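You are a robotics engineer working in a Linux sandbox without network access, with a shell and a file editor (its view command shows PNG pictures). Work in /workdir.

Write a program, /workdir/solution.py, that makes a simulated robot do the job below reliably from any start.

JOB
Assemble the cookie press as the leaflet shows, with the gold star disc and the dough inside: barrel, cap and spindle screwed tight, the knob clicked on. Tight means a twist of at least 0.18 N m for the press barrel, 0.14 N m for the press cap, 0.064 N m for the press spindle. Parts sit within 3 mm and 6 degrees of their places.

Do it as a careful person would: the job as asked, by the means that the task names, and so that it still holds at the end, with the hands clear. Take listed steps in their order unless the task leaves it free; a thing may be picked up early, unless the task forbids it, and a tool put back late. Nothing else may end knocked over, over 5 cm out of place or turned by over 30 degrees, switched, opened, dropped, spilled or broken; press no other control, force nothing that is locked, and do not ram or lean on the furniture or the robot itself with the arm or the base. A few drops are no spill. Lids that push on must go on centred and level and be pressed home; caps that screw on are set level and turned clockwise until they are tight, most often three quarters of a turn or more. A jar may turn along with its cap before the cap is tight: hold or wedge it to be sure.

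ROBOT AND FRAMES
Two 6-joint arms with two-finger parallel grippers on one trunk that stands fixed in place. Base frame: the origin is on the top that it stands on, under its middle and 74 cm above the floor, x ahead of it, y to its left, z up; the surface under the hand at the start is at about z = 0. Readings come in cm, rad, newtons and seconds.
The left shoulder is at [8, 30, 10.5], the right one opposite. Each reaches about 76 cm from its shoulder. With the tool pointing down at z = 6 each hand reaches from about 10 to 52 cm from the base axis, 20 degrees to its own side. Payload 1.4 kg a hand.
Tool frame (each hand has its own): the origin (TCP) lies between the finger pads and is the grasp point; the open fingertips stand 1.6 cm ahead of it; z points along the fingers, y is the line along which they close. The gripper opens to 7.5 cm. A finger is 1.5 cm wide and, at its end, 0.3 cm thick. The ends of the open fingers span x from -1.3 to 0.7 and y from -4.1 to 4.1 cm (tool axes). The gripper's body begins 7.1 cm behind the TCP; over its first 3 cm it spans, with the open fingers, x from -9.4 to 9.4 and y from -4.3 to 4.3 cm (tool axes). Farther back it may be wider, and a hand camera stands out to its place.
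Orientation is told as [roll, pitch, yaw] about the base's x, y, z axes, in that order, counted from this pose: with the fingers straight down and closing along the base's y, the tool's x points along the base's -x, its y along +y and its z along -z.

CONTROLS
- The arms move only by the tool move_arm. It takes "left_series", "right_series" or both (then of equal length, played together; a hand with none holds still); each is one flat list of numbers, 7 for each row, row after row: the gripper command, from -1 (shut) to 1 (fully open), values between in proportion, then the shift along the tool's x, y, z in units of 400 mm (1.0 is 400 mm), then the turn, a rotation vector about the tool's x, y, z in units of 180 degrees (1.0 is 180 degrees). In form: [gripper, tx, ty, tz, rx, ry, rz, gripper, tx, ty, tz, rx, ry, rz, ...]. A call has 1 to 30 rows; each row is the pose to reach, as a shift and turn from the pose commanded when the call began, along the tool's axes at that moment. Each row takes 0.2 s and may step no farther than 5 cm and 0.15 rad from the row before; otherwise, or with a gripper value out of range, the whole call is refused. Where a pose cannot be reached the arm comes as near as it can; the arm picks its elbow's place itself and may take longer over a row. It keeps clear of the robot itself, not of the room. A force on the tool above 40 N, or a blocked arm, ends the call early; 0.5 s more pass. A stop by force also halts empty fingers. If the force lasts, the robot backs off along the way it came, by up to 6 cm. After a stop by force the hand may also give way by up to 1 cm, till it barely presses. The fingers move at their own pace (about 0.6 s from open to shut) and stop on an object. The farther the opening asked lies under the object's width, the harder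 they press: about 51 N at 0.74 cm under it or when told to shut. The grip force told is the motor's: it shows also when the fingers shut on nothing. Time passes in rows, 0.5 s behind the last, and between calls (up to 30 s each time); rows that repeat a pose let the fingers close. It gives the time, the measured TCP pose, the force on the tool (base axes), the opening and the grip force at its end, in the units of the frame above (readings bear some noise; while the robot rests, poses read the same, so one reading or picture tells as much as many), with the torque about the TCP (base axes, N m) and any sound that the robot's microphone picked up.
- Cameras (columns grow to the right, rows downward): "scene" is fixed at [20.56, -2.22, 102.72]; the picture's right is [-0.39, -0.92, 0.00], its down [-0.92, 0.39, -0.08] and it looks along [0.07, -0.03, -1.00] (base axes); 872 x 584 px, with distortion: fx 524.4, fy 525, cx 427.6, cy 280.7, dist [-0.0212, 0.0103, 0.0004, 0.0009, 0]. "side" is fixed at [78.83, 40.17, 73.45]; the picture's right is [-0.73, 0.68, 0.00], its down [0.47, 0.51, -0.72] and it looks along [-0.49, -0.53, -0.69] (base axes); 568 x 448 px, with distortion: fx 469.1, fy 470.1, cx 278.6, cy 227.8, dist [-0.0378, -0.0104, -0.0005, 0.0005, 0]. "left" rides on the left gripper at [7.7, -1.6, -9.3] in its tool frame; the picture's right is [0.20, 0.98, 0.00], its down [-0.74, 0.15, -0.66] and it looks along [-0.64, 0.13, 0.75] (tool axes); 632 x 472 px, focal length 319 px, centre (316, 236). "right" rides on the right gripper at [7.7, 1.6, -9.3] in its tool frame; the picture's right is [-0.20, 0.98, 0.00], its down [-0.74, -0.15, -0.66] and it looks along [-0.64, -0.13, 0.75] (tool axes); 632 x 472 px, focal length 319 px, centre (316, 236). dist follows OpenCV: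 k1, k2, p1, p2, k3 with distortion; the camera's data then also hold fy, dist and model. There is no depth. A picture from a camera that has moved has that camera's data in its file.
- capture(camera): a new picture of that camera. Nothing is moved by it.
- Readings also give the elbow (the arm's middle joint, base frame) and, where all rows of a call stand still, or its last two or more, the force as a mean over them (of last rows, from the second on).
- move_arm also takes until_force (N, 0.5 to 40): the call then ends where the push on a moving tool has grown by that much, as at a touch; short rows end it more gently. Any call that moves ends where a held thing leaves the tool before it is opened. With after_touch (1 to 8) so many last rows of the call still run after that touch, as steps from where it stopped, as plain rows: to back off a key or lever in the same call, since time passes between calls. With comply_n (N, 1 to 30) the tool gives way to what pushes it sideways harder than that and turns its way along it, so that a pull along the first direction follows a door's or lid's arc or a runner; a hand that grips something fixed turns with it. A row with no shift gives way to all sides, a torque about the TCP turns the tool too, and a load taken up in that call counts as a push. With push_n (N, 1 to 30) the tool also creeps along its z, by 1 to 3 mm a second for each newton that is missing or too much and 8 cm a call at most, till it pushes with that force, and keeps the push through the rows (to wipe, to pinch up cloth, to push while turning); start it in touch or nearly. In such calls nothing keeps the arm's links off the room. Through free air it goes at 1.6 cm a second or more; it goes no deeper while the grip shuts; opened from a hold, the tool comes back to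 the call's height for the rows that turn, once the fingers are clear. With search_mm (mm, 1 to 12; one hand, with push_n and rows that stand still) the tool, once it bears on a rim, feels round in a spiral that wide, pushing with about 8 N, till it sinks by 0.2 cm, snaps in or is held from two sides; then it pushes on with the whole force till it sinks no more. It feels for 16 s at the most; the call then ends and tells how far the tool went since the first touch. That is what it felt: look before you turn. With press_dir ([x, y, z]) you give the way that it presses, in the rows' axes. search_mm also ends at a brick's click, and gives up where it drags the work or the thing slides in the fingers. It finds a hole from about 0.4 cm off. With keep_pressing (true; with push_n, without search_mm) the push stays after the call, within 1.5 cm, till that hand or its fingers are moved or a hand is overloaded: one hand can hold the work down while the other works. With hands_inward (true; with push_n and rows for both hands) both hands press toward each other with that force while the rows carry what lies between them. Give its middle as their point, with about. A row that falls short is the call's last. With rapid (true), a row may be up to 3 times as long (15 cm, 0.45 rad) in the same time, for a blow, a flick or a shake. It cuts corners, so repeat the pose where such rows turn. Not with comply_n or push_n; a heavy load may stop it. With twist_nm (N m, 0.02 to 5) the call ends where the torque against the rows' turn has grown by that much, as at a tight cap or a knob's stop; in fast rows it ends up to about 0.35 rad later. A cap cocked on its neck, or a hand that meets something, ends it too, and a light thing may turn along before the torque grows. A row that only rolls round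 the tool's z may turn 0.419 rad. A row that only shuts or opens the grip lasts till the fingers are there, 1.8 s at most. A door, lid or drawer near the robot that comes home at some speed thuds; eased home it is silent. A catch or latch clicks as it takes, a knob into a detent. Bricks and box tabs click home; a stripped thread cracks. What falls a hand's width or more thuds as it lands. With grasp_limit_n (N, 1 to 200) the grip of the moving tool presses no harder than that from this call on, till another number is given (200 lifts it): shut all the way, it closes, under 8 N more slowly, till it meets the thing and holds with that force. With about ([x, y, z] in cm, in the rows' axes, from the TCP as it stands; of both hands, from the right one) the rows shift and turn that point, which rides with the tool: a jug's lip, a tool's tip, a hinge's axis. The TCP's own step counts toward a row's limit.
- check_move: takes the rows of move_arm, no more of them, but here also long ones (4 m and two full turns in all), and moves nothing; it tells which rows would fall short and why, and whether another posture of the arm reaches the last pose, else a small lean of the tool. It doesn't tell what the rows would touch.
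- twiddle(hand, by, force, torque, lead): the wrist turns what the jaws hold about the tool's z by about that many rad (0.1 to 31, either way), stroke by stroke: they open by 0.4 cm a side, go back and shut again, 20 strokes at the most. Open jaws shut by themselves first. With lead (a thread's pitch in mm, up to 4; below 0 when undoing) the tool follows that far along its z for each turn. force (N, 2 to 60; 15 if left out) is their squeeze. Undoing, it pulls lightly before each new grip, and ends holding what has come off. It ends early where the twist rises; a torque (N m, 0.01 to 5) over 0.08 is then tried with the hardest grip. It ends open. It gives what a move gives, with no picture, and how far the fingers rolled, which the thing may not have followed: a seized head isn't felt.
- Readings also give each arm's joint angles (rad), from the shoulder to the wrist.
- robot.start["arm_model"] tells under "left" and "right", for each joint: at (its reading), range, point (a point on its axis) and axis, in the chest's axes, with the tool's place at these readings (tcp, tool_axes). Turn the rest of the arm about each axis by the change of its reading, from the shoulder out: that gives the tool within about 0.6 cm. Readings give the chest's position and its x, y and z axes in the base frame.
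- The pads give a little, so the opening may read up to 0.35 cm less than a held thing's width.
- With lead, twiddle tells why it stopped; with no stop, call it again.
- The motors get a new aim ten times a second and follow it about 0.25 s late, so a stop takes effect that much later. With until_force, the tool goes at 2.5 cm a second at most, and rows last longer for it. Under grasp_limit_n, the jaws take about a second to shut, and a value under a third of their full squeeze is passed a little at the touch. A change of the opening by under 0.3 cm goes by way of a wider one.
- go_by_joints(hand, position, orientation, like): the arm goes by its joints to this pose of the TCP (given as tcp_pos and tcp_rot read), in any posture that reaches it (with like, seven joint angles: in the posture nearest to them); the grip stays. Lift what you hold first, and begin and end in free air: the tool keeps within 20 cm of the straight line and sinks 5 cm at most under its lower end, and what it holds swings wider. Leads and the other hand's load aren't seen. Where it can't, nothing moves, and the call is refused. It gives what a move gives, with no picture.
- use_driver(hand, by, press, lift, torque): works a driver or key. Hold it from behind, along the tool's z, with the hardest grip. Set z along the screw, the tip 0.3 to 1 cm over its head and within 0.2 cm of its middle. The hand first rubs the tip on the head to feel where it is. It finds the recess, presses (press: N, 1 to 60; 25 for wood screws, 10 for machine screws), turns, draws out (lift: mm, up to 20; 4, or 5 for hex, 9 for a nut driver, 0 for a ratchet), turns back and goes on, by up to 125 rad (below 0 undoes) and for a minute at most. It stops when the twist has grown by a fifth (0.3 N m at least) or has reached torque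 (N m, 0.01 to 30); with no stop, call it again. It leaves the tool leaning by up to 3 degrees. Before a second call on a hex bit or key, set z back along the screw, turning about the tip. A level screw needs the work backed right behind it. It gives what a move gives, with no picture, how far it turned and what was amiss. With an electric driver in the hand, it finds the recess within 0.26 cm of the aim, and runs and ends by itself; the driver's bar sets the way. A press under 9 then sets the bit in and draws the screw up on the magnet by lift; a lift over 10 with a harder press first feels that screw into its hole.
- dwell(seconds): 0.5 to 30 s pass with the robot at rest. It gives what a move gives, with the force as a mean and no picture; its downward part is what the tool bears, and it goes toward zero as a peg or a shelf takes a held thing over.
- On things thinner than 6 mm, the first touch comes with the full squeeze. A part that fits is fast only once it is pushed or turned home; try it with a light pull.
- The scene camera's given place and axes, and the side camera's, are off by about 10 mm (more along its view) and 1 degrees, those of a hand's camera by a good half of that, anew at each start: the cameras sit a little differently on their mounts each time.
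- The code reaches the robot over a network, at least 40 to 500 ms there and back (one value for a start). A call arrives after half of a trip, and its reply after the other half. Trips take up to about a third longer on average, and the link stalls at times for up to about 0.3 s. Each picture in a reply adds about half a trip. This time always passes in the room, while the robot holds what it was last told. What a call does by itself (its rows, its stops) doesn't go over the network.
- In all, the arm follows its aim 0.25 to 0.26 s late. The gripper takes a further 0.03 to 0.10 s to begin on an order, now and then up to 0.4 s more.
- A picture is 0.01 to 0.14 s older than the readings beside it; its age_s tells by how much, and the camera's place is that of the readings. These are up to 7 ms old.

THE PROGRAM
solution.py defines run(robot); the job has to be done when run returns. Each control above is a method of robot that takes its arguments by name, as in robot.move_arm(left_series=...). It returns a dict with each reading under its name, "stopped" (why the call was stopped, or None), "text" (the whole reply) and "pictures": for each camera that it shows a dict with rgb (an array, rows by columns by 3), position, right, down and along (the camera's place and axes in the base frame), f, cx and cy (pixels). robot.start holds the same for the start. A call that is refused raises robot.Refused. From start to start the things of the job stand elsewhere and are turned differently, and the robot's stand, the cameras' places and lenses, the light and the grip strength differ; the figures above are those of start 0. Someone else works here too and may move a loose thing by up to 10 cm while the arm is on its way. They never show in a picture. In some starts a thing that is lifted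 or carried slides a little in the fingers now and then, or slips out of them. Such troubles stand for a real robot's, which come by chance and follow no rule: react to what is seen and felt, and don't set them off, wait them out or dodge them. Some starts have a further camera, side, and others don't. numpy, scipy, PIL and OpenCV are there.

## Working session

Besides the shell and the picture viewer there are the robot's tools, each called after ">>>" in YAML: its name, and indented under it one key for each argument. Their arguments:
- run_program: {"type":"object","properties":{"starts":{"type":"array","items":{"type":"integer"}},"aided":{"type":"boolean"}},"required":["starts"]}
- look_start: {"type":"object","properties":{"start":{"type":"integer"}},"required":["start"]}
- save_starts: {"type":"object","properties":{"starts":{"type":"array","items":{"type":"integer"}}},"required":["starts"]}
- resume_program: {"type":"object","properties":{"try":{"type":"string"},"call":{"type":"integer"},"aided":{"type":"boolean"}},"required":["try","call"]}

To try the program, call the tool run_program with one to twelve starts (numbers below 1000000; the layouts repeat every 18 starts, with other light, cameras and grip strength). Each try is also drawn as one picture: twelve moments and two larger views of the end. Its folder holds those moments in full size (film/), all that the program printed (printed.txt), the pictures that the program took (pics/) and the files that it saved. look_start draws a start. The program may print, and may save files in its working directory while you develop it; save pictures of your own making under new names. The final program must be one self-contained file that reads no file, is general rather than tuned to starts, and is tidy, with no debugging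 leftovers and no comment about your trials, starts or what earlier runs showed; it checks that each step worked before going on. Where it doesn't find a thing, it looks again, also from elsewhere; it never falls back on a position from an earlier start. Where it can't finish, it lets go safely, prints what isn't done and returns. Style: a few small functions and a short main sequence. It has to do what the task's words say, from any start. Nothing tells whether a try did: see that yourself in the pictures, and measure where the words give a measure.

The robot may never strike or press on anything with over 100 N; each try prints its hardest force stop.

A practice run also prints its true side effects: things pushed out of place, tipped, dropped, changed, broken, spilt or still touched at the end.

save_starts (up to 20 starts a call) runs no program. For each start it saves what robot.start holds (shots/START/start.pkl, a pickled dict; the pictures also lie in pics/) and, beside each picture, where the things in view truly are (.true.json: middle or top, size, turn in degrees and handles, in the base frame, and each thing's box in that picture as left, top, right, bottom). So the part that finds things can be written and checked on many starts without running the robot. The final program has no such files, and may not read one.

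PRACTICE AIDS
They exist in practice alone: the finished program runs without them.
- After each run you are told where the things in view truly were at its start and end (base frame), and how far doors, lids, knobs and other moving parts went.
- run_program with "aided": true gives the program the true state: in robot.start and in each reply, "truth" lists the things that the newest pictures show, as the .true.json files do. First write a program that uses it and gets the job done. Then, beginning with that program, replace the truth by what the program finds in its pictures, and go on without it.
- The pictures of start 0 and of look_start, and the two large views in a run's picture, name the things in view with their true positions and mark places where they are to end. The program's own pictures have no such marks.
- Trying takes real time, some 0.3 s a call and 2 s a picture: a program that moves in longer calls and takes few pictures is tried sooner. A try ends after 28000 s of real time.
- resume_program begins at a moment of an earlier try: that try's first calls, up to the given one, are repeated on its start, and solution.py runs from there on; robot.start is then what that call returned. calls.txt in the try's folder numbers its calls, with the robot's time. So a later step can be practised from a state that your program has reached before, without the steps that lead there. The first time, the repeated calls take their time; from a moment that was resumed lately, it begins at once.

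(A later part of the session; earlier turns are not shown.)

```bash
cd /workdir; cat src/4_vision.py
```

```text
# ---------------------------------------------------------------- seeing

RNG = np.random.default_rng(0)
# Mean and width of each colour's brightness, redness and yellowness, as logarithms against the board's wood.
TINT_AXES = np.array([(.5, 1, 0), (.5, -1, 1), (0, 0, -1)], "f4")
TINTS = np.array([[(-.6, .7, -.2), (.55, .33, .25)], [(.4, -.1, .3), (.4, .2, .45)], [(-.42, -.5, -.65), (.4, .22, .2)],
                  [(.3, -.23, -.32), (.45, .08, .1)], [(.15, -.04, .19), (.35, .09, .12)],
                  [(-1.1, -.18, -.3), (.45, .18, .2)], [(0, 0, 0), (.3, .08, .13)]], "f4")


class View:
    """A picture, with how the arms stood when it was taken. Pixels are complex numbers."""

    def __init__(self, picture, camera, arms):
        self.lens, self.camera = picture, camera
        self.stance = {arm: (arm.joints(), arm.read("width")) for arm in arms}
        self.error, self.doubt = np.zeros(6), np.repeat([.03, .0015], 3) if camera in arms else FIXED
        self.rgb = cv2.GaussianBlur(picture["rgb"].astype("f4"), (0, 0), .7)
        self.cover()

    def sees(self, carrier):
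        """From the tool frame of a carrier, or from the base frame, to the camera's frame."""
        T = carrier.tcp(self.stance[carrier][0]) if carrier else pose()
        if self.camera not in self.stance:
            return inv(self.camera.pose()) @ T
        if carrier is self.camera:
            return inv(carrier.eye())
        return inv(self.camera.tcp(self.stance[self.camera][0]) @ nudge(self.error) @ self.camera.eye()) @ T

    def pixels(self, points):
        k1, k2, p1, p2, k3 = map(float, self.lens.get("dist", np.zeros(5)))
        u = (points[..., 0] + 1j * points[..., 1]) / np.maximum(points[..., 2], 1e-3)
        r = np.minimum(abs(u) ** 2, 2)
        u = u * (1 + r * (k1 + r * (k2 + r * k3)) + 2 * (r < 2) * (p2 * u.real + p1 * u.imag)) + r * complex(p2, p1)
        return (u.real * self.lens["f"] + self.lens["cx"] - .5
                + 1j * (u.imag * self.lens.get("fy", self.lens["f"]) + self.lens["cy"] - .5))

    def index(self, pixels):
        rows, columns = self.sight.shape
        return np.clip(pixels.imag + .5, 0, rows - 1).astype(int), np.clip(pixels.real + .5, 0, columns - 1).astype(int)

    def cover(self):
        """Notes for each pixel how far the arms and the picture's border leave the sight free."""
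        self.sight = np.pad(np.full(np.subtract(self.rgb.shape[:2], 6), 255, "u1"), 3)
        for arm, (q, opening) in self.stance.items():
            for piece in arm.pieces(q, opening)[slice(2, 7) if arm is self.camera else slice(None)]:
                points = apply(self.sees(arm) @ inv(arm.tcp(q)), piece)
                self.hide(points, int(max(points[:, 2].min(), 0)))

    def hide(self, points, depth=0):
        """Ends the sight at this depth where it meets a convex thing, given in the camera's frame."""
        if len(u := self.pixels(points[points[:, 2] > 2])):
            rim = cv2.convexHull(np.c_[u.real, u.imag].astype("i4"))
            screen = cv2.polylines(cv2.fillConvexPoly(self.sight.copy(), rim, depth), [rim], True, depth, 4)
            self.sight = np.minimum(self.sight, screen)

    def free(self, thing, at=...):
        """Whether the sight is free as far as the thing, at these pixels."""
        if isinstance(thing, Part):
            return self.sight[at] > apply(self.sees(thing.carrier) @ thing.pose(), thing.middle)[0, 2] + thing.size
        return (self.sight[at] == 255) | isinstance(thing, Fingers)

    def outline(self, T, points, tangents):
        """Pixels and normals of edge points."""
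        u = self.pixels(apply(T, points))
        run = self.pixels(apply(T, points + .01 * tangents)) - u
        return u, 1j * run / (abs(run) + 1e-12)

    def looks(self, thing, others=()):
        """The thing's looks from here, without what other things hide."""
        sees = {carrier: self.sees(carrier) for carrier in {t.carrier for t in (thing, *others)}}
        T = sees[thing.carrier] @ thing.pose()
        points, tangents, face, colours = thing.looks(inv(T)[:3, 3])
        spots = apply(T, np.r_[points, face])
        shown = spots[:, 2] > 2
        for other in others:
            if isinstance(other, Part) and other is not thing:
                S = inv(sees[other.carrier] @ other.pose())
                rays = unit(spots) @ S[:3, :3].T
                near = norm(np.cross(rays, other.middle - S[:3, 3]), axis=1) < other.size
                if near.any():
                    shown[near] &= other.hit(S[:3, 3], rays[near])[0] > norm(spots[near], axis=1)
        edge, flat = np.split(shown, [len(points)])
        return points[edge], tangents[edge], face[flat], colours[flat]

    @functools.lru_cache(20)
    def layer(self, blur):
        """Bytes for each pixel: its likeness to each colour, and its edge (at twice the angle, to lose the sign)."""
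        if blur:
            return np.array([cv2.GaussianBlur(plane, (0, 0), blur) for plane in self.layer(0)])
        slope = sum((cv2.Sobel(plane, -1, 1, 0) + 1j * cv2.Sobel(plane, -1, 0, 1)) ** 2 for plane in cv2.split(self.rgb))
        edge = slope / (abs(slope) + 50 ** 2)
        tint = np.log((self.rgb + 3) / self.camera.wood) @ TINT_AXES
        likeness = [np.exp((tint - mean) ** 2 @ (-.5 / width ** 2)) for mean, width in TINTS]
        busy, x, y = (cv2.GaussianBlur(plane, (0, 0), 2) for plane in (abs(edge), edge.real, edge.imag))
        rough = np.minimum(3 * (busy - np.hypot(x, y)), 1)
        return np.array([np.uint8(128.5 + 127 * plane) for plane in (*likeness, rough, edge.real, edge.imag)])

    def sample(self, blur, plane, at):
        return (self.layer(blur)[(plane, *at)] - np.float32(128)) / 127

    def merit(self, thing, others=(), T=None, blur=0, count=400):
        """How well the picture bears out a thing where it is, or at each of the poses T in the camera's frame."""
        here, looks = self.sees(thing.carrier) @ thing.pose(), self.looks(thing, others)
        if min(map(len, looks)) < 8:
            return 0
        points, tangents, face, colours = (a[::len(a) // count + 1] for a in looks)
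        edge, face = (self.pixels(apply(np.float32(here if T is None else T), np.float32(a))) for a in (points, face))
        at, run = self.index(edge), self.outline(here, points, tangents)[1] ** 2
        lines = self.sample(blur, -2, at) * run.real + self.sample(blur, -1, at) * run.imag
        lines = (lines * (1 + blur / 3) - .1) * self.free(thing, at)
        middle = face.mean(-1, keepdims=True)
        around = middle + 1.3 * abs(face - middle).max(-1, keepdims=True) * np.exp(2.4j * np.arange(len(colours)))
        at = self.index(face)
        contrast = self.sample(blur, colours, at) - self.sample(blur, colours, self.index(around))
        return lines.mean(-1) + np.average(contrast * self.free(thing, at), -1, (colours != STEEL) + .01)

    def shows(self, part):
        """What share of the part is in sight."""
        ball = grid(*[[-.5, 0, .5]] * 3).T * [part.radius, part.radius, part.height] + part.middle
        return self.free(part, self.index(self.pixels(apply(self.sees(part.carrier) @ part.pose(), ball)))).mean()

    def offsets(self, u, normals, width):
        """How far along each normal the likeliest edge lies, and how clear it is."""
        s = np.arange(-int(2.5 * width + 2), int(2.5 * width + 2) + .1, .5)
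        probe = (u[:, None] + s * normals[:, None]).astype("c8")
        line = cv2.remap(self.rgb, probe.real, probe.imag, cv2.INTER_LINEAR, borderMode=cv2.BORDER_REPLICATE)
        slope = cv2.blur(norm(line[:, 2:] - line[:, :-2], axis=2), (3, 1))
        a, b, c, s = slope[:, :-2], slope[:, 1:-1], slope[:, 2:], s[2:-2]
        merit = (b >= a) * (b > c) * b / (b + 10) * np.exp(-s ** 2 / 2 / width ** 2)
        best = np.arange(len(u)), merit.argmax(1)
        offset = s[best[1]] + np.clip((a - c) / (a - 2 * b + c - 1e-6), -1, 1)[best] / 4
        return offset, (merit[best] > 0) * b[best] ** 2 / (b[best] ** 2 + 7 ** 2) / (1 + (offset / (.6 * width)) ** 2)

    def agreement(self, thing, others=()):
        """What share of the thing's edges in sight lie right on edges in the picture."""
        u, normals = self.outline(self.sees(thing.carrier) @ thing.pose(), *self.looks(thing, others)[:2])
        shown = self.free(thing, self.index(u))
        return self.offsets(u[shown], normals[shown], 1.5)[1].sum() / (shown.sum() + 5) if shown.any() else 0


def varied(owner, changes, measure):
    """What measure() gives for each of these changes to the owner's error."""
    error = owner.error
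    owner.error = error + changes
    result = np.broadcast_to(measure(), (len(changes), 4, 4))
    owner.error = error
    return result


def search(views, things, owner, spread, others=(), count=400):
    """Tries changes to the owner's error at random, ever finer, and keeps the one at which the things match best."""
    start, best = owner.error, np.zeros((1, len(spread)))
    for scale in 1.3 * .6 ** np.arange(12):
        tries = np.r_[best, RNG.choice(best, count if len(best) > 1 else 4 * count)]
        tries[len(best):] += scale * RNG.normal(size=tries[len(best):].shape)
        seen = {(v, t): varied(owner, (tries - best[0]) @ spread, lambda: v.sees(t.carrier) @ t.pose())
                for v in views for t in things}
        sweep = np.median([unit(apply(T, t.middle)).std(0).max() * v.lens["f"] for (v, t), T in seen.items()])
        blur = 2 ** int(np.log2(np.clip(sweep / 2, 1, 8)))
        merit = sum(v.merit(t, others, T, blur, 70) for (v, t), T in seen.items()) - .003 * (tries ** 2).sum(1)
        best = tries[np.argsort(-merit)[:8]]
        owner.error = start + best[0] @ spread
        if sweep < 2.5:
            break


def adjust(views, things, cameras=(), others=(), widths=(4, 3, 2, 1.5, 1, 1)):
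    """Least squares: moves the things and cameras till the things' edges lie on those in the pictures."""
    owners = [*views, *things, *cameras]
    doubt = np.concatenate([owner.doubt for owner in owners])
    slots = dict(zip(owners, np.split(np.arange(len(doubt)), np.cumsum([len(owner.doubt) for owner in owners]))))
    looks = {}
    for step, width in enumerate(widths):
        H, g = np.eye(len(doubt)), -np.concatenate([owner.error for owner in owners]) / doubt
        places = {t: (t.pose(), varied(t, 1e-3 * np.diag(t.doubt), t.pose)) for t in things}
        for view, carrier in itertools.product(views, {thing.carrier for thing in things}):
            movers = [view] + [view.camera] * (view.camera in cameras)
            C = view.sees(carrier)
            moved = np.concatenate([varied(m, 1e-3 * np.diag(m.doubt), lambda: view.sees(carrier)) for m in movers])
            for thing in things:
                if thing.carrier is not carrier or isinstance(thing, Fingers) and carrier is not view.camera:
                    continue
                if step % 3 == 0:
                    looks[view, thing] = view.looks(thing, [*things, *others])[:2]
                place, shifted = places[thing]
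                u, normals = view.outline(C @ place, *looks[view, thing])
                shown = view.free(thing, view.index(u))
                if shown.any():
                    points, u, normals = looks[view, thing][0][shown], u[shown], normals[shown]
                    offset, weight = view.offsets(u, normals, width)
                    weight *= min(2 * weight.mean(), 1) ** 2
                    J = ((view.pixels(apply(np.r_[moved @ place, C @ shifted], points)) - u) / normals).real / 1e-3
                    k = np.concatenate([slots[owner] for owner in (*movers, thing)])
                    H[np.ix_(k, k)] += J * weight @ J.T / width ** 2
                    g[k] += J * weight @ offset / width ** 2
        change = np.linalg.solve(H, g) * doubt
        for owner in owners:
            owner.error = owner.error + change[slots[owner]]
    for owner in (*things, *cameras):
        owner.spread = np.linalg.cholesky(inv(H)[np.ix_(slots[owner], slots[owner])]).T * owner.doubt


def certainty(part, views, others=()):
    """The part's mean match in the views that show it."""
    views = [view for view in views if view.shows(part)]
    return sum(view.merit(part, others) for view in views) / max(sum(view.shows(part) for view in views), .7)


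def sightings(part, view, board, perch, tilts):
    """Copies of the part at the places where it most likely rests."""
    busy = cv2.blur(norm(view.layer(1)[-2:] / 128 - 1, axis=0) ** 2 * view.free(board), (41, 41)) * view.free(board)
    found = {}
    for x, y in grid([20, 37, 54], np.arange(-33, 40, 17)).T:
        spots = grid(x + np.arange(-8.5, 8.5, .4), y + np.arange(-8.5, 8.5, .4), [perch]).T
        spots[:, 2] += BOARD[2] * (board.beyond(spots) < 0)
        spots = pose(spots[busy[view.index(view.pixels(apply(view.sees(None), spots + part.middle)))] > .006])
        for tilt in np.radians(tilts if len(spots) else []):
            for T in about(Z, np.arange(0, .1 + 6.1 * (0 < tilt < 3), .25)) @ about(Y, tilt) @ pose(-part.middle):
                guess, T = copy.copy(part), along(Z, -part.lowest(T)) @ T
                guess.put(pose([x, y, 0]) @ T, RESTING)
                merit = view.merit(guess, T=view.sees(None) @ spots @ T, blur=2, count=60)
                guess.place = spots[np.argmax(merit)] @ T
                if np.max(merit) > found.get((x, y, tilt), [0])[0]:
                    found[x, y, tilt] = np.max(merit), guess
    found = sorted(found.values(), key=lambda f: -f[0])[:3 * len(tilts)]
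    return [guess for merit, guess in found if merit > .6 * found[0][0]]


def leanings(part, view, board, anyhow):
    """The ways in which a part may rest. Near the board's rim: beside it, on it, or leaning down from it."""
    if not board.at_rim(part):
        return [part] + [Part(part.name, part.pose(), LOOSE)] * anyhow
    centre = part.centre()
    rim = np.cross(Z, unit(board.beyond(centre + .01 * np.eye(3)) - board.beyond(centre)))
    ray = inv(view.sees(None))[:3, 3] - centre
    guesses = [copy.copy(part) for _ in range(4)]
    for guess, lean, level in zip(guesses, (0, 0, .2, .45), (0, BOARD[2], 0, 0)):
        T = pose(centre, lean * rim) @ pose(-centre) @ part.pose()
        guess.put(along(ray / ray[2], level - part.lowest(T)) @ T, LOOSE / [1, 1, 2, 2, 2, 1] if lean else RESTING)
    return guesses


def find(part, views, board, others, perch, anyhow=False):
    """The best guess at a part that the first view suggests and all views bear out, and how certain it is."""
    first = copy.copy(views[0])
    first.hide(apply(first.sees(None) @ board.pose(), LEAFLET))
    for other in others:
        first.hide(apply(first.sees(other.carrier) @ other.pose(), first.looks(other)[0]))
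    often, seldom = TILTS[part.name]
    seen, ranked = sightings(part, first, board, perch, often + seldom * anyhow), [(0, part)]
    for guess in [g for one in seen for g in leanings(one, first, board, anyhow)]:
        near = sorted(views[1:], key=lambda v: norm(apply(v.sees(None), guess.centre())) / (v.shows(guess) + .01))
        search([first, *near[:2]], [guess], guess, np.diag(guess.doubt * .4), others, 150)
        adjust([first, *near[:6]], [guess], others=others, widths=(3, 2, 1))
        if all(other.gap(guess.centre()) > .5 for other in others):
            ranked.append((certainty(guess, [first, *near[:6]], others) - .06 * (guess.doubt is not RESTING), guess))
    find.ranked = ranked  # DEV
    return max(ranked, key=lambda r: r[0])


def learn_wood(camera, views, board):
    """Colours are judged against the board's, as this camera sees it."""
    spots = [(view, view.index(view.pixels(apply(view.sees(None) @ board.pose(), view.looks(board)[2]))))
             for view in views if view.camera is camera]
    camera.wood = np.median(np.vstack([view.rgb[at][view.free(board, at)] for view, at in spots]), 0)
    View.layer.cache_clear()


def landmarks(views, board):
    """Finds the board in the first view, and the parts that this view alone shows plainly."""
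    search(views[:1], [board], board, np.diag([5, 4, 0, 0, 0, .08]))
    for camera in {view.camera for view in views}:
        learn_wood(camera, views, board)
    adjust(views[:1], [board])
    marks = []
    for name in list(TILTS)[:7]:
        merit, part = find(Part(name), views[:1], board, marks, Part(name).perch())
        marks += [part] * int(merit > .7)
    return marks


def calibrate(views, board, marks):
    """Finds the true places of cameras and arms, taking in one view after the other. Gives the views that fit."""
    for mark in marks:
        mark.put(mark.pose(), LOOSE * [2, 2, 1, 1, 1, 1] if board.at_rim(mark) else RESTING * [2, 2, 9, 1, 1, 1])
    things, cameras, used = [board, *marks], [views[0].camera], views[:1]
    for view in sorted(views[1:], key=lambda view: -sum(map(view.shows, marks))):
        camera, view.error = view.camera, np.zeros(6)
        new = camera not in cameras
        cameras += [camera] * new
        if isinstance(camera, Arm):
            if new:
                things.append(Fingers(pose(), FIXED, camera))
                own, camera.error = [v for v in views if v.camera is camera][:3], 0 * camera.error
                search(own, things[-1:], camera, np.diag(camera.doubt)[18:])
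                adjust(own, things[-1:], [camera])
            swung = varied(camera, camera.spread, lambda: inv(view.sees(None)))
            spread = unpose(camera.eye() @ view.sees(None) @ swung @ inv(camera.eye()))
            view.cover()
            search([view], [board, *marks], view, np.r_[spread, np.eye(3, 6) * (1 if new else .1)])
        else:
            search([view], [board, *marks], camera, np.diag(camera.doubt))
        used.append(view)
        adjust(used, things, cameras, widths=(4, 2.5, 1.5))
        if norm(view.error / view.doubt) > 6:
            used.pop()
            adjust(used, things, cameras, widths=(4, 2.5, 1.5))
    for view in used:
        view.cover()
    return used
```

```bash
cd /workdir; cat src/5_bench.py
```

```text
# ---------------------------------------------------------------- knowing the bench

# Postures of the right arm, high over the bench and unlike each other, from which its camera looks around.
OUTLOOKS = np.array([[.1, -.1, -.1, 0, .5, 1.1], [.15, -.9, .4, -.2, .4, .7], [.1, 0, 0, -.3, .7, -1.2],
                     [.5, .4, -.9, .1, .1, -1.9], [1, .1, -.4, .1, -.3, -.7], [1.4, .3, -.4, .1, -.6, 1.6],
                     [1.3, -.2, .2, -.7, -.7, 1.6], [.3, -.2, .2, -.8, .6, 1.9]])
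MARGINS = [.4, .8, .1, .1, .4, .4, .6, 1, 1.5, 2, 2, .3]  # around each of the arm's pieces, and around its load
TABLE_END = 42.5                                          # from the board's middle to the wall
STILL = np.array([.3, .3, .05, .004, .004, .05])
FACING = np.array([.3, .3, .3, .004, .004, .05])  # measured against a held part, it takes on the arm's error
HELD = np.array([.4, .04, .4, .02, .15, .02])
Fit = namedtuple("Fit", "agreement certainty poses")


class Bench:
    """Where everything is, and how the arms get about between it."""

    def __init__(self, robot):
        self.link, self.board = Link(robot), Board()
        self.arms = [Arm(self.link, "right"), Arm(self.link, "left")]
        self.fixed = []
        for name in ("scene", "side"):
            if name in robot.start["pictures"]:
                self.fixed.append(Thing(told_pose(robot.start["pictures"][name]), np.repeat([1.3, .017], 3)))
                self.fixed[-1].name = name
        self.parts, self.lost, self.fittings = {name: Part(name) for name in TILTS}, set(TILTS), []
        self.whim = .1  # how much chance there is in the choice of a grasp

    def other(self, arm):
        return self.arms[arm is self.arms[0]]

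    def look(self, *cameras):
        self.link.do("dwell", seconds=.5)
        views = []
        for camera in cameras:
            picture = self.link.robot.capture(camera=camera.name)["pictures"][camera.name]
            if camera in self.arms and camera.mount is None:
                camera.mount = inv(camera.read_pose()) @ told_pose(picture)
            views.append(View(picture, camera, self.arms))
        return views

    def survey(self):
        """Lifts the arms clear and looks all around."""
        for arm in self.arms:
            arm.renew_aim()
            x, y, _ = chain(arm.aim)[-1][:3, 3]
            arm.move(route([arm.aim, *joint_angles(pose([(x, y, 14), (x, y, 18)], [0 * Y, -.2 * Y]) @ DOWN), PARK]))
        views = self.look(*self.fixed)
        for arm in self.arms:
            for q in OUTLOOKS * arm.mirror:
                arm.move(route([arm.aim, (arm.aim + q) / 2 - [0, .05, .1, 0, 0, 0], q]))
                views += self.look(arm)
            arm.move(route([arm.aim, PARK]))
        self.learn(views)

    def learn(self, views):
        """Finds the errors of arms and cameras, and the parts."""
        self.fixed[0].wood = np.float32([150, 110, 75])
        views = calibrate(views, self.board, landmarks(views, self.board))
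        self.seek(views, anyhow=False)
        things = [self.board, *self.known(), *(Fingers(pose(), FIXED, arm) for arm in self.arms)]
        adjust(views, things, self.fixed + self.arms, widths=(3, 2, 1.5, 1, 1, 1))
        note('learned', len(views), np.array([np.mean([v.agreement(t, things) for t in self.obstacles() if v.shows(t) > .9] + [v.agreement(self.board, things)]) for v in views]))  # DEV
        self.fittings = [Part(name, self.board.pose() @ pose([x, y, BOARD[2]])) for name, x, y in FITTINGS]

    def seek(self, views, anyhow=True):
        """Looks for the lost parts in the first view, resting anyhow or only in their usual ways."""
        for name in sorted(self.lost, key=list(TILTS).index):
            part = self.parts[name]
            merit, guess = max((find(part, views, self.board, self.known(), perch, anyhow)
                                for perch in {part.perch(), part.perch() * (not anyhow)}), key=lambda f: f[0])
            note('seek', name, merit, guess.centre(), guess.pose()[:3, 2])  # DEV
            floats = anyhow and self.room(apply(guess.pose(), guess.skin()), self.obstacles(part)).min() > .7
            if merit > (.68 if name in ("spindle", "knob") else .48) + .25 * floats:
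                part.put(guess.pose(), guess.doubt)
                self.lost.remove(name)

    def park(self):
        """Takes the arms out of the way, first the one that has less far to go."""
        first, second = sorted(self.arms, key=lambda arm: norm(arm.joints() - PARK))
        with contextlib.suppress(Trouble):
            self.travel(first, PARK)
        self.travel(second, PARK)
        self.travel(first, PARK)

    def take_stock(self):
        """Checks where the parts are, and looks for those that have moved."""
        self.park()
        for arm in self.arms:
            arm.renew_aim()
        views = self.look(*self.fixed)
        for name, part in self.parts.items():
            if not part.carrier and views[0].shows(part) > .7 and self.refit(views, copy.copy(part)) < .35:
                self.lost.add(name)
        for outlooks in OUTLOOKS[3:5], OUTLOOKS[:2]:
            if self.lost:
                for arm in self.arms:
                    for q in outlooks * arm.mirror:
                        if not arm.held and self.clearance(arm, q[None], 7.5) > 2:
                            self.travel(arm, q)
                            views += self.look(arm)
                    self.travel(arm, PARK)
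                self.seek(views)
        for first in range(1, len(views)):
            self.seek(views[first:] + views[:first])

    def fit_from(self, views, starts, others, breadth, depth):
        """One fit of parts from their starting poses: it searches so broadly, with a held part so much farther off."""
        standing = STILL if len(starts) == 1 else FACING
        for view in views:
            view.error = np.zeros(6)
        for part, T in starts.items():
            aslant = part.carrier or self.board.at_rim(part) or .1 < norm(T[:2, 2]) < .95
            part.put(T, LOOSE / 5 if aslant else standing, part.carrier)
            if part.carrier in [view.camera for view in views]:
                part.doubt, part.error[:3] = HELD, depth * part.carrier.eye()[:3, 2]
                for view in views:
                    if breadth >= 1 and view.camera is not part.carrier:
                        search([view], [part], view, np.diag(view.doubt), others, 150)
            if breadth:
                search(views, [part], part, np.diag(breadth * part.doubt), others, 150)
        adjust(views, list(starts), others=others)
        return Fit(np.mean([view.agreement(part, others) for view in views for part in starts]) - .02 * breadth,
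                   min(certainty(part, views, others) for part in starts), {part: part.pose() for part in starts})

    def refit(self, views, *parts):
        """Corrects the poses of parts that are about where they were thought to be. Gives the least certainty."""
        starts, fits = {part: part.pose() for part in parts}, []
        others = [other for other in self.known() if other.name not in [part.name for part in parts]] + list(parts)
        for breadth in 0, .5, 1, 3:
            for depth in (-.45, .45, 0) if parts[0].carrier and not breadth else (0,):
                fits.append(self.fit_from(views, starts, others, breadth, depth))
            shifted = max(norm(part.error[:3]) for part in parts) > .17
            enough = .4 if breadth == 1 else .9 if len(parts) > 1 else .63 if shifted else .5
            if max(fit.agreement for fit in fits) > enough:
                break
        note('fits', np.array([fit[:2] for fit in fits]).ravel(), level=1 + (views[0].camera in self.fixed))  # DEV
        fit = max(fits, key=lambda fit: fit.agreement + fit.certainty / 2)
        for part, T in starts.items():
            S = fit.poses[part]
            part.put(aligned(pose(S[:3, 3] - T[:3, 3]) @ T, S[:3, 2]), part.doubt, part.carrier)
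        return fit.certainty

    def upright(self, part):
        """The pose in which the part would stand where it is."""
        return pose([*part.pose()[:2, 3], BOARD[2] * (self.board.beyond(part.centre())[0] < 0)])

    def room(self, points, obstacles):
        """How far the points are from table, board, wall, leaflet, camera pole and the obstacles."""
        x, y, z = np.moveaxis(apply(inv(self.board.pose()), points), -1, 0)
        room = np.min([z, np.maximum(self.board.beyond(points), z - BOARD[2]), y + TABLE_END,
                       .8 * (BOARD[0] + 1.5 - x) + .45 * z, norm(points[..., :2], axis=-1) - 5.5], 0)
        for thing in obstacles:
            near = norm(points - thing.centre(), axis=-1) < thing.size + 8
            if near.any():
                room[near] = np.minimum(room[near], thing.gap(points[near]))
        return room

    def obstacles(self, *ignored):
        """What to keep clear of. A lost part may yet be where it was last seen."""
        return [part for part in (*self.parts.values(), *self.fittings) if part not in ignored]

    def known(self):
        return [part for name, part in self.parts.items() if name not in self.lost]

    def clearance(self, arm, q, opening, ignored=()):
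        """How much room the arm has to spare in each of these postures."""
        other, frames, pieces = self.other(arm), arm.frames(q), arm.pieces(q, opening)
        if arm.held and arm.held not in ignored:
            pieces.append(apply(frames[5] @ arm.held.pose(), arm.held.skin()))
        obstacles = self.obstacles(arm.held, *ignored) + ([] if other in ignored else other.lumps())
        room = self.room(np.hstack(pieces), obstacles)
        room -= np.repeat(MARGINS[:len(pieces)], [piece.shape[1] for piece in pieces])
        hand = np.hstack(pieces[:8] + pieces[11:])
        own = [(inv(frames[0]) @ frames[4])[:, 0, 3] - .5]  # over the first joint's axis, the wrist would flip
        for frame, length, radius in (frames[0] @ along(X, -1.5), 10.5, 8), (frames[1], 26.4, 5.5):
            p = apply(inv(frame), hand)
            own.append(norm(p - np.clip(p * Z, -length, 0), axis=2).min(1) - radius)
        return np.min([room.min(1), *own], 0)

    def cost(self, arm, poses, opening, ignored=()):
        """How awkward each tool pose is: infinite where it is out of reach or too close to something."""
        q, room = arm.solve(poses), np.zeros(poses.shape[:-2])
        if (reached := slack(q) > 0).any():
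            room[reached] = self.clearance(arm, q[reached], opening, ignored)
        return np.where(room > 0, 2 * np.exp(-abs(room) / .8) + 5 * np.exp(-abs(slack(q)) / .07), np.inf)

    def travel(self, arm, *goals):
        """Takes the arm to the first of these sets of joint angles to which there is a way."""
        if goals and abs(goals[0] - arm.joints()).max() < .025:
            return
        for goal in goals:
            if way := self.way(arm, goal):
                return arm.move(route([arm.aim, *way + arm.bias]))
        raise Trouble(f"the {arm.name} arm has no clear way")

    def way(self, arm, goal):
        """The corners of the shortest clear way to these joint angles that it finds, if any."""
        ends, opening = np.array([arm.joints(), np.clip(goal, LOWEST, HIGHEST)]), arm.read("width")
        spots, spare = arm.tcp(ends)[:, None, :3, 3], self.clearance(arm, ends, opening)[:, None]

        def stops(q):
            raised = arm.solve(along(Z, np.array([0, 3, 7, 12, 18])) @ arm.tcp(q))
            tucked = q + (PARK - q) * [0, 1, 1, 1, 1, 0] * np.c_[[.25, .6, 1]]
            found = np.r_[raised[raised[:, 2] > LOWEST[2]], tucked, np.r_[tucked, tucked] + RNG.normal(0, .25, (6, 6))]
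            return map(tuple, [*np.clip(found, LOWEST, HIGHEST), PARK])

        @functools.cache
        def width(a, b):
            """The least room on the way from a to b, apart from what the two ends force on it."""
            q = route(np.array([a, b]), 2, .15)
            room = self.clearance(arm, q, opening)
            return room[room < (spare + .3 * norm(arm.tcp(q)[:, :3, 3] - spots, axis=2)).min(0) - .2].min(initial=9)

        ways = sorted(itertools.product([tuple(ends[0])], stops(ends[0]), stops(ends[1]), [tuple(ends[1])]),
                      key=lambda way: norm(np.diff(way, axis=0) * [3, 3, 3, 2, 2, 1], axis=1).sum())
        for wanted, way in itertools.product((2.5, 1, min(.2, spare.min() - .1)), ways):
            if all(width(way[i], way[i + 1]) > wanted for i in (0, 2, 1)):
                return way[1:]

    def watch(self, arm, point, wanted, ignored=()):
        """Brings the hand's camera to look down at a point at about the wanted slope, across the other hand's view."""
        other = self.other(arm)
        bearing, slope, away, roll, aside = RNG.uniform([0, .15, 18, 0, -.5], [6.3, 1.4, 35, 6.3, .5], (30000, 5)).T
        rays = pose(point) @ about(Z, bearing) @ about(Y, slope + np.pi / 2)
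        poses = rays @ along(Z, -away) @ about(Z, roll) @ about(X, -.25 - .4 * abs(aside))
        poses = poses @ about(Y, aside) @ inv(arm.eye())
        q, sight = arm.solve(poses), rays[:, :3, 2]
        across = norm(np.cross(sight, unit(point - (other.tcp() @ other.eye())[:3, 3])) * [.7, .7, 1], axis=1)
        wish = away / 12 + abs(aside) + 2 * abs(slope - wanted) + norm(q - PARK, axis=1) / 4
        wish -= 2 * across * (wanted < 1) + np.minimum(self.room(point - 3 * sight, other.lumps()), 1.7)
        goals, obstacles = [], self.obstacles(*ignored) + other.lumps()
        batches = np.array_split(best(np.where(slack(q) > .1, wish, np.inf), 5000), 25)
        for margin, few in itertools.product((1.6, .9, .4), batches):
            if len(goals) < 8:
                few = few[self.room(apply(rays[few], np.outer(-np.arange(5, 19), Z)), obstacles).min(1) > margin]
                goals.extend(q[few][self.clearance(arm, q[few], 7.5) > margin] if len(few) else [])
        self.travel(arm, *goals[::len(goals) // 10 + 1])
        if arm.opening < 7.5:
            arm.grip(7.5)

    def free_spots(self, part, span):
        """Upright poses for the part on the bare table or board, handy for both arms, the best first."""
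        spots = grid(np.arange(15, 40), np.arange(-20, 21), [5]).T
        rim = self.board.beyond(spots)
        space = np.min([thing.gap(spots - 2.5 * Z) - thing.height / 4 for thing in self.obstacles(part)], 0)
        cost = 6 * np.exp((span - space) / 3.5) + norm((spots[:, :2] - [24, -3]) / [8, 8], axis=1) ** 2
        cost += sum(np.exp(10 - norm(spots - arm.foot[:3, 3], axis=1) / 2.3) for arm in self.arms)
        cost[(abs(rim) < span + 1.5) | (space < span)] = np.inf
        spots[:, 2], found = BOARD[2] * (rim < 0), []
        while len(found) < 5 and cost.min() < np.inf:
            found.append(pose(spots[cost.argmin()]))
            cost[norm(spots - found[-1][:3, 3], axis=1) < 5] = np.inf
        return found
```

```bash
cd /workdir; cat src/6_skills.py
```

```text
# ---------------------------------------------------------------- handling parts

# Where the pads meet a part, how far ahead of the TCP that is, how wide it is there, and how far the tool may lean.
Grasp = namedtuple("Grasp", "height depth width leans")
Plan = namedtuple("Plan", "cost arm grasp tool")
Goal = namedtuple("Goal", "pose rise")  # where a part is to be let go, and from how far above it is lowered
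NO_PLAN = Plan(np.inf, None, None, None)
FROM_ABOVE, FROM_ASIDE, FROM_BELOW = (0, 15, -15, 25, -30, 35, 50, -50), (65, -65, 80, -80, 95, -95), (145, 180, -145)
GRASPS = {"foot": [Grasp(2.4, .75, 6, FROM_ABOVE)],
          "disc": [Grasp(.17, 1.3, 4.86, (0, 10, 20)), Grasp(.3, 1.55, 4.86, (0, 10, -10))],
          "seal": [Grasp(.2, 1.3, 4.88, (0, 10, 20)), Grasp(.3, 1.55, 4.88, (0, 10, -10))],
          "barrel": [Grasp(9.7, .2, 4.94, FROM_ABOVE + FROM_ASIDE), Grasp(6.5, .3, 4.94, FROM_ASIDE + (125,))],
          "dough": [Grasp(7.1, .7, 3.7, FROM_ABOVE + FROM_ASIDE), Grasp(4, .5, 3.7, FROM_ASIDE)],
          "piston": [Grasp(2.55, .95, 1.58, FROM_ABOVE), Grasp(.7, 1.15, 4.2, FROM_ABOVE + FROM_ASIDE + FROM_BELOW)],
          "cap": [Grasp(1, .9, 5.9, FROM_ABOVE + FROM_ASIDE + FROM_BELOW), Grasp(2.5, 1.1, 2.4, FROM_ABOVE)],
          "spindle": [Grasp(6.5, .85, 2.33, FROM_ABOVE + FROM_ASIDE), Grasp(3.8, 1.1, 1, FROM_ASIDE)],
          "knob": [Grasp(1.7, .85, 3.72, FROM_ABOVE + FROM_ASIDE + FROM_BELOW)]}
SQUEEZE = {"foot": 30, "disc": 15, "seal": 15, "barrel": 35, "dough": 12, "piston": 25, "cap": 30, "spindle": 35,
           "knob": 40}
AROUND = about(Z, -np.arange(36) * np.pi / 18)  # clockwise, seen from above
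BACK = along(Z, -4.5)


def cheapest(plans):
    return min([NO_PLAN, *plans], key=lambda plan: plan.cost)


def turns(part):
    """The turns that leave a part as it is."""
    return np.r_[AROUND, AROUND @ pose(part.height * Z, np.pi * X)] if part.name == "dough" else AROUND


def tools(grasp, lean, sides=AROUND):
    """Poses of the tool on all sides of a part, in the part's frame."""
    return sides @ along(Z, grasp.height) @ about(Y, -np.radians(lean)) @ DOWN @ along(Z, -grasp.depth)


def gape(width):
    return min(width + 1.8, 7.5)


def grasp_costs(bench, arm, part, place, tool, width, ignored=()):
    """What it costs to come to the part at this place with the tool so, or to leave it there."""
    hand = np.vstack([points for _, points in hull(width + .5, arm.mirror[0])[:7]])
    if part.gap(apply(part.world() @ tool[0], hand)).min() < 0:
        return np.full(len(tool), np.inf)
    poses = np.array([place @ tool, arm.ease(place @ tool @ BACK)])
    cost = bench.cost(arm, poses, gape(width), (part, *ignored)).mean(0)
    if part.carrier:
        return np.maximum(cost, bench.cost(arm, poses[0], width, [part]))
    return np.where(bench.cost(arm, poses[0], width + .8, (part, *ignored)) < np.inf, cost, np.inf)


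def setting_costs(bench, arm, part, goal, tool, width):
    """What it costs to lower the part onto the goal with the tool so, with leeway for corrections, and to let go."""
    tool = goal.pose @ tool
    poses = np.array([tool, along(Z, goal.rise) @ tool, arm.ease(tool @ BACK)])
    cost = bench.cost(arm, poses, width + .8, (part, bench.other(arm))).max(0)
    return np.where(slack(arm.solve(tool)) > .06, cost, np.inf)


def plan_fetch(bench, part, goals):
    """The best way for a free hand to take a part such that it can set it on a goal, the earliest possible."""
    ways = []
    for arm, (rank, grasp) in itertools.product(bench.arms, enumerate(GRASPS[part.name])):
        for lean in () if arm.held else grasp.leans:
            tool = tools(grasp, lean, turns(part))
            cost = grasp_costs(bench, arm, part, part.world(), tool, grasp.width)
            cost += bench.whim * (RNG.random() + RNG.random(len(tool)))
            if cost.min() < np.inf:
                ways.append(Plan(cost.min() + rank + abs(lean) / 50, arm, grasp, tool[cost.argmin()]))
    for goal in goals:
        costs = [setting_costs(bench, way.arm, part, goal, turns(part) @ way.tool, way.grasp.width).min() if goal else 0
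                 for way in ways]
        if (plan := cheapest(way._replace(cost=way.cost + c) for way, c in zip(ways, costs))).arm:
            note('plan', part.name, 'goal', [g is goal for g in goals].index(True), 'of', len(goals), plan.cost)  # DEV
            return plan
    return NO_PLAN


def close_on(bench, part, plan, force):
    """Brings the hand to a part, looks at it from close by, and closes the fingers on it."""
    arm = plan.arm
    arm.grip(gape(plan.grasp.width))
    bench.travel(arm, arm.solve(arm.ease(part.world() @ plan.tool @ BACK)))
    if bench.refit(bench.look(arm), part) < .15:
        bench.lost |= set() if part.carrier else {part.name}
        raise Trouble(f"the {part.name} is not where I saw it")
    T = part.world() @ plan.tool
    arm.glide(T @ along(Z, -3))
    arm.settle(T)
    if norm((arm.tcp() - T)[:3, 3]) > .6:
        raise Trouble(f"the hand does not get to the {part.name}")
    if bench.room(part.centre()[None], []) < .6:  # what lies flat is taken with the fingertips on the table
        arm.move(arm.rows(along(Z, -np.linspace(0, .4, 6)) @ T, -Z))
    arm.grip(0, force)
    if not -.45 < arm.read("width") - plan.grasp.width < .2:
        raise Trouble(f"the fingers missed the {part.name}")


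def pick_up(bench, part, plan):
    """Takes a part from where it rests, or from the other hand."""
    arm, giver = plan.arm, part.carrier
    close_on(bench, part, plan, SQUEEZE[part.name])
    height = apply(plan.tool, plan.grasp.depth * Z)[0, 2]
    held = inv(arm.tcp()) @ part.world() @ along(Z, height)
    held = aligned(along(Y, -held[1, 3]) @ held, unit(held[:3, 2] * [1, 0, 1]))
    part.put(held @ along(Z, -height), HELD, arm)
    arm.held = part
    if giver:
        giver.held = None
        let_go(giver)
        bench.travel(giver, PARK)
    else:
        arm.glide(along(Z, 2) @ arm.tcp())
    if bench.refit(bench.look(arm), part) < .15 or arm.read("width") < plan.grasp.width - .8:
        raise Trouble(f"the {part.name} does not sit in the fingers")


def let_go(arm):
    """Opens the fingers a little and draws them back."""
    if arm.held:
        arm.held.put(arm.held.world(), LOOSE)
    arm.held = None
    arm.grip(min(arm.read("width") + 1.1, 7.5))
    arm.bias = np.clip(arm.bias, -.005, .005)
    arm.glide(arm.tcp() @ BACK)


def offer(bench, part, goals):
    """Holds a part out to the other hand. Gives a plan by which that takes it in a grip that suits a goal."""
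    arm = part.carrier
    height, heading, slope, roll = grid([18, 24], [-.7, 0, .7], [1.57, 1.1], [-1.57, -.8, 0, .8, 1.57])
    poses = along(Z, height) @ pose(27 * X) @ about(Z, heading + arm.mirror[0] * np.pi / 2) @ about(Y, -slope)
    poses = poses @ DOWN @ about(Z, roll)
    cost = bench.cost(arm, poses, 7.5) + RNG.uniform(0, .3, len(poses)) + abs(heading) / 2 + height / 30
    for wanted, T in itertools.product([goals[:3], [None]], poses[best(cost, 15)]):
        with arm.supposed_at(T):
            plan = plan_fetch(bench, part, wanted)
        if plan.arm:
            bench.travel(arm, arm.solve(T))
            bench.refit(bench.look(arm), part)
            return plan
    return NO_PLAN


def carry(bench, part, goals):
    """Takes a part and carries it over the first goal that it can. Gives that goal."""
    for _ in range(4):
        for goal in goals if (arm := part.carrier) else ():
            cost = setting_costs(bench, arm, part, goal, turns(part) @ inv(part.pose()), arm.read("width"))
            if cost.min() < np.inf:
                turn = turns(part)[np.argmin(cost + bench.whim / 2 * RNG.random(len(cost)))]
                part.put(part.pose() @ inv(turn), HELD, arm)
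                bench.travel(arm, arm.solve(along(Z, goal.rise) @ goal.pose @ inv(part.pose())))
                return goal
        plan = offer(bench, part, goals) if arm else plan_fetch(bench, part, [*goals, None])
        if not plan.arm:
            break
        pick_up(bench, part, plan)
    raise Trouble(f"I find no way to handle the {part.name}")


def lower(arm, T, force):
    """Lowers the tool to T, ends with a light push, and relaxes where it has got to."""
    drop = max(arm.tcp()[2, 3] - T[2, 3], 0)
    heights = drop * (1 - np.linspace(0, 1, 8 + int(3 * drop)) ** 2)
    push = np.outer(np.r_[0 * heights, np.ones(4)], -force * Z)
    arm.move(arm.rows(along(Z, np.r_[heights, np.zeros(4)]) @ T, push))
    if force:
        arm.glide(arm.tcp())


def set_down(bench, part, haven):
    """Puts down a part that is held above a haven."""
    arm = part.carrier
    bench.refit(bench.look(arm), part)
    lower(arm, along(Z, -.3) @ haven.pose @ inv(part.pose()), 3)
    let_go(arm)
    part.put(bench.upright(part) if haven.pose[2, 2] > .5 else part.pose(), STILL)
    if bench.refit(bench.look(arm), part) < .3:
        bench.lost.add(part.name)
        raise Trouble(f"the {part.name} does not rest where I put it")


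def havens(bench, part):
    """Goals at which a part can be put down: upright or, at need, a long one lying and a squat one on its edge."""
    spots = bench.free_spots(part, part.radius) * (part.name != "spindle")
    if part.height > 4:
        lying = about(Z, [-.7, .7]) @ about(Y, np.radians(TILTS[part.name][0][1])) @ pose(-part.middle)
        spots += [spot @ along(Z, -part.lowest(T)) @ T for spot in bench.free_spots(part, part.size)[:3] for T in lying]
    elif spots and part.name != "knob":
        spots.extend(spots[0] @ AROUND[::6] @ pose(part.radius / 2 * Z, np.pi / 6 * Y))
    return [Goal(along(Z, .3) @ spot, 1.7) for spot in spots]


def put_handy(bench, part):
    """Stands a part where both hands can work at it."""
    set_down(bench, part, carry(bench, part, havens(bench, part)))


def offset(part, press):
    """How far a part's underside is off the press's axis, at which level it is, and how far it tilts."""
    T = inv(press.world()) @ part.world()
    return norm(T[:2, 3]), T[2, 3], np.arccos(min(T[2, 2], 1))


def in_mouth(part, press):
    """Such a part must not be carried off again: a thread may have caught it."""
    off, level, _ = offset(part, press)
    return part is not press and off < .4 and level < press.height


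def free_hands(bench):
    """After a mishap: notes what has slipped out, and gets the hands clear of what they were at."""
    bench.link.do("dwell", seconds=1)
    for arm in bench.arms:
        if arm.held:
            arm.grip(0, SQUEEZE[arm.held.name])
        if arm.held and arm.read("width") < .5:
            bench.lost.add(arm.held.name)
            arm.held.put(pose(), LOOSE)
            arm.held = None
        if arm.opening == 0 and arm.read("width") > .5 and (not arm.held or in_mouth(arm.held, bench.parts["foot"])):
            let_go(arm)
```

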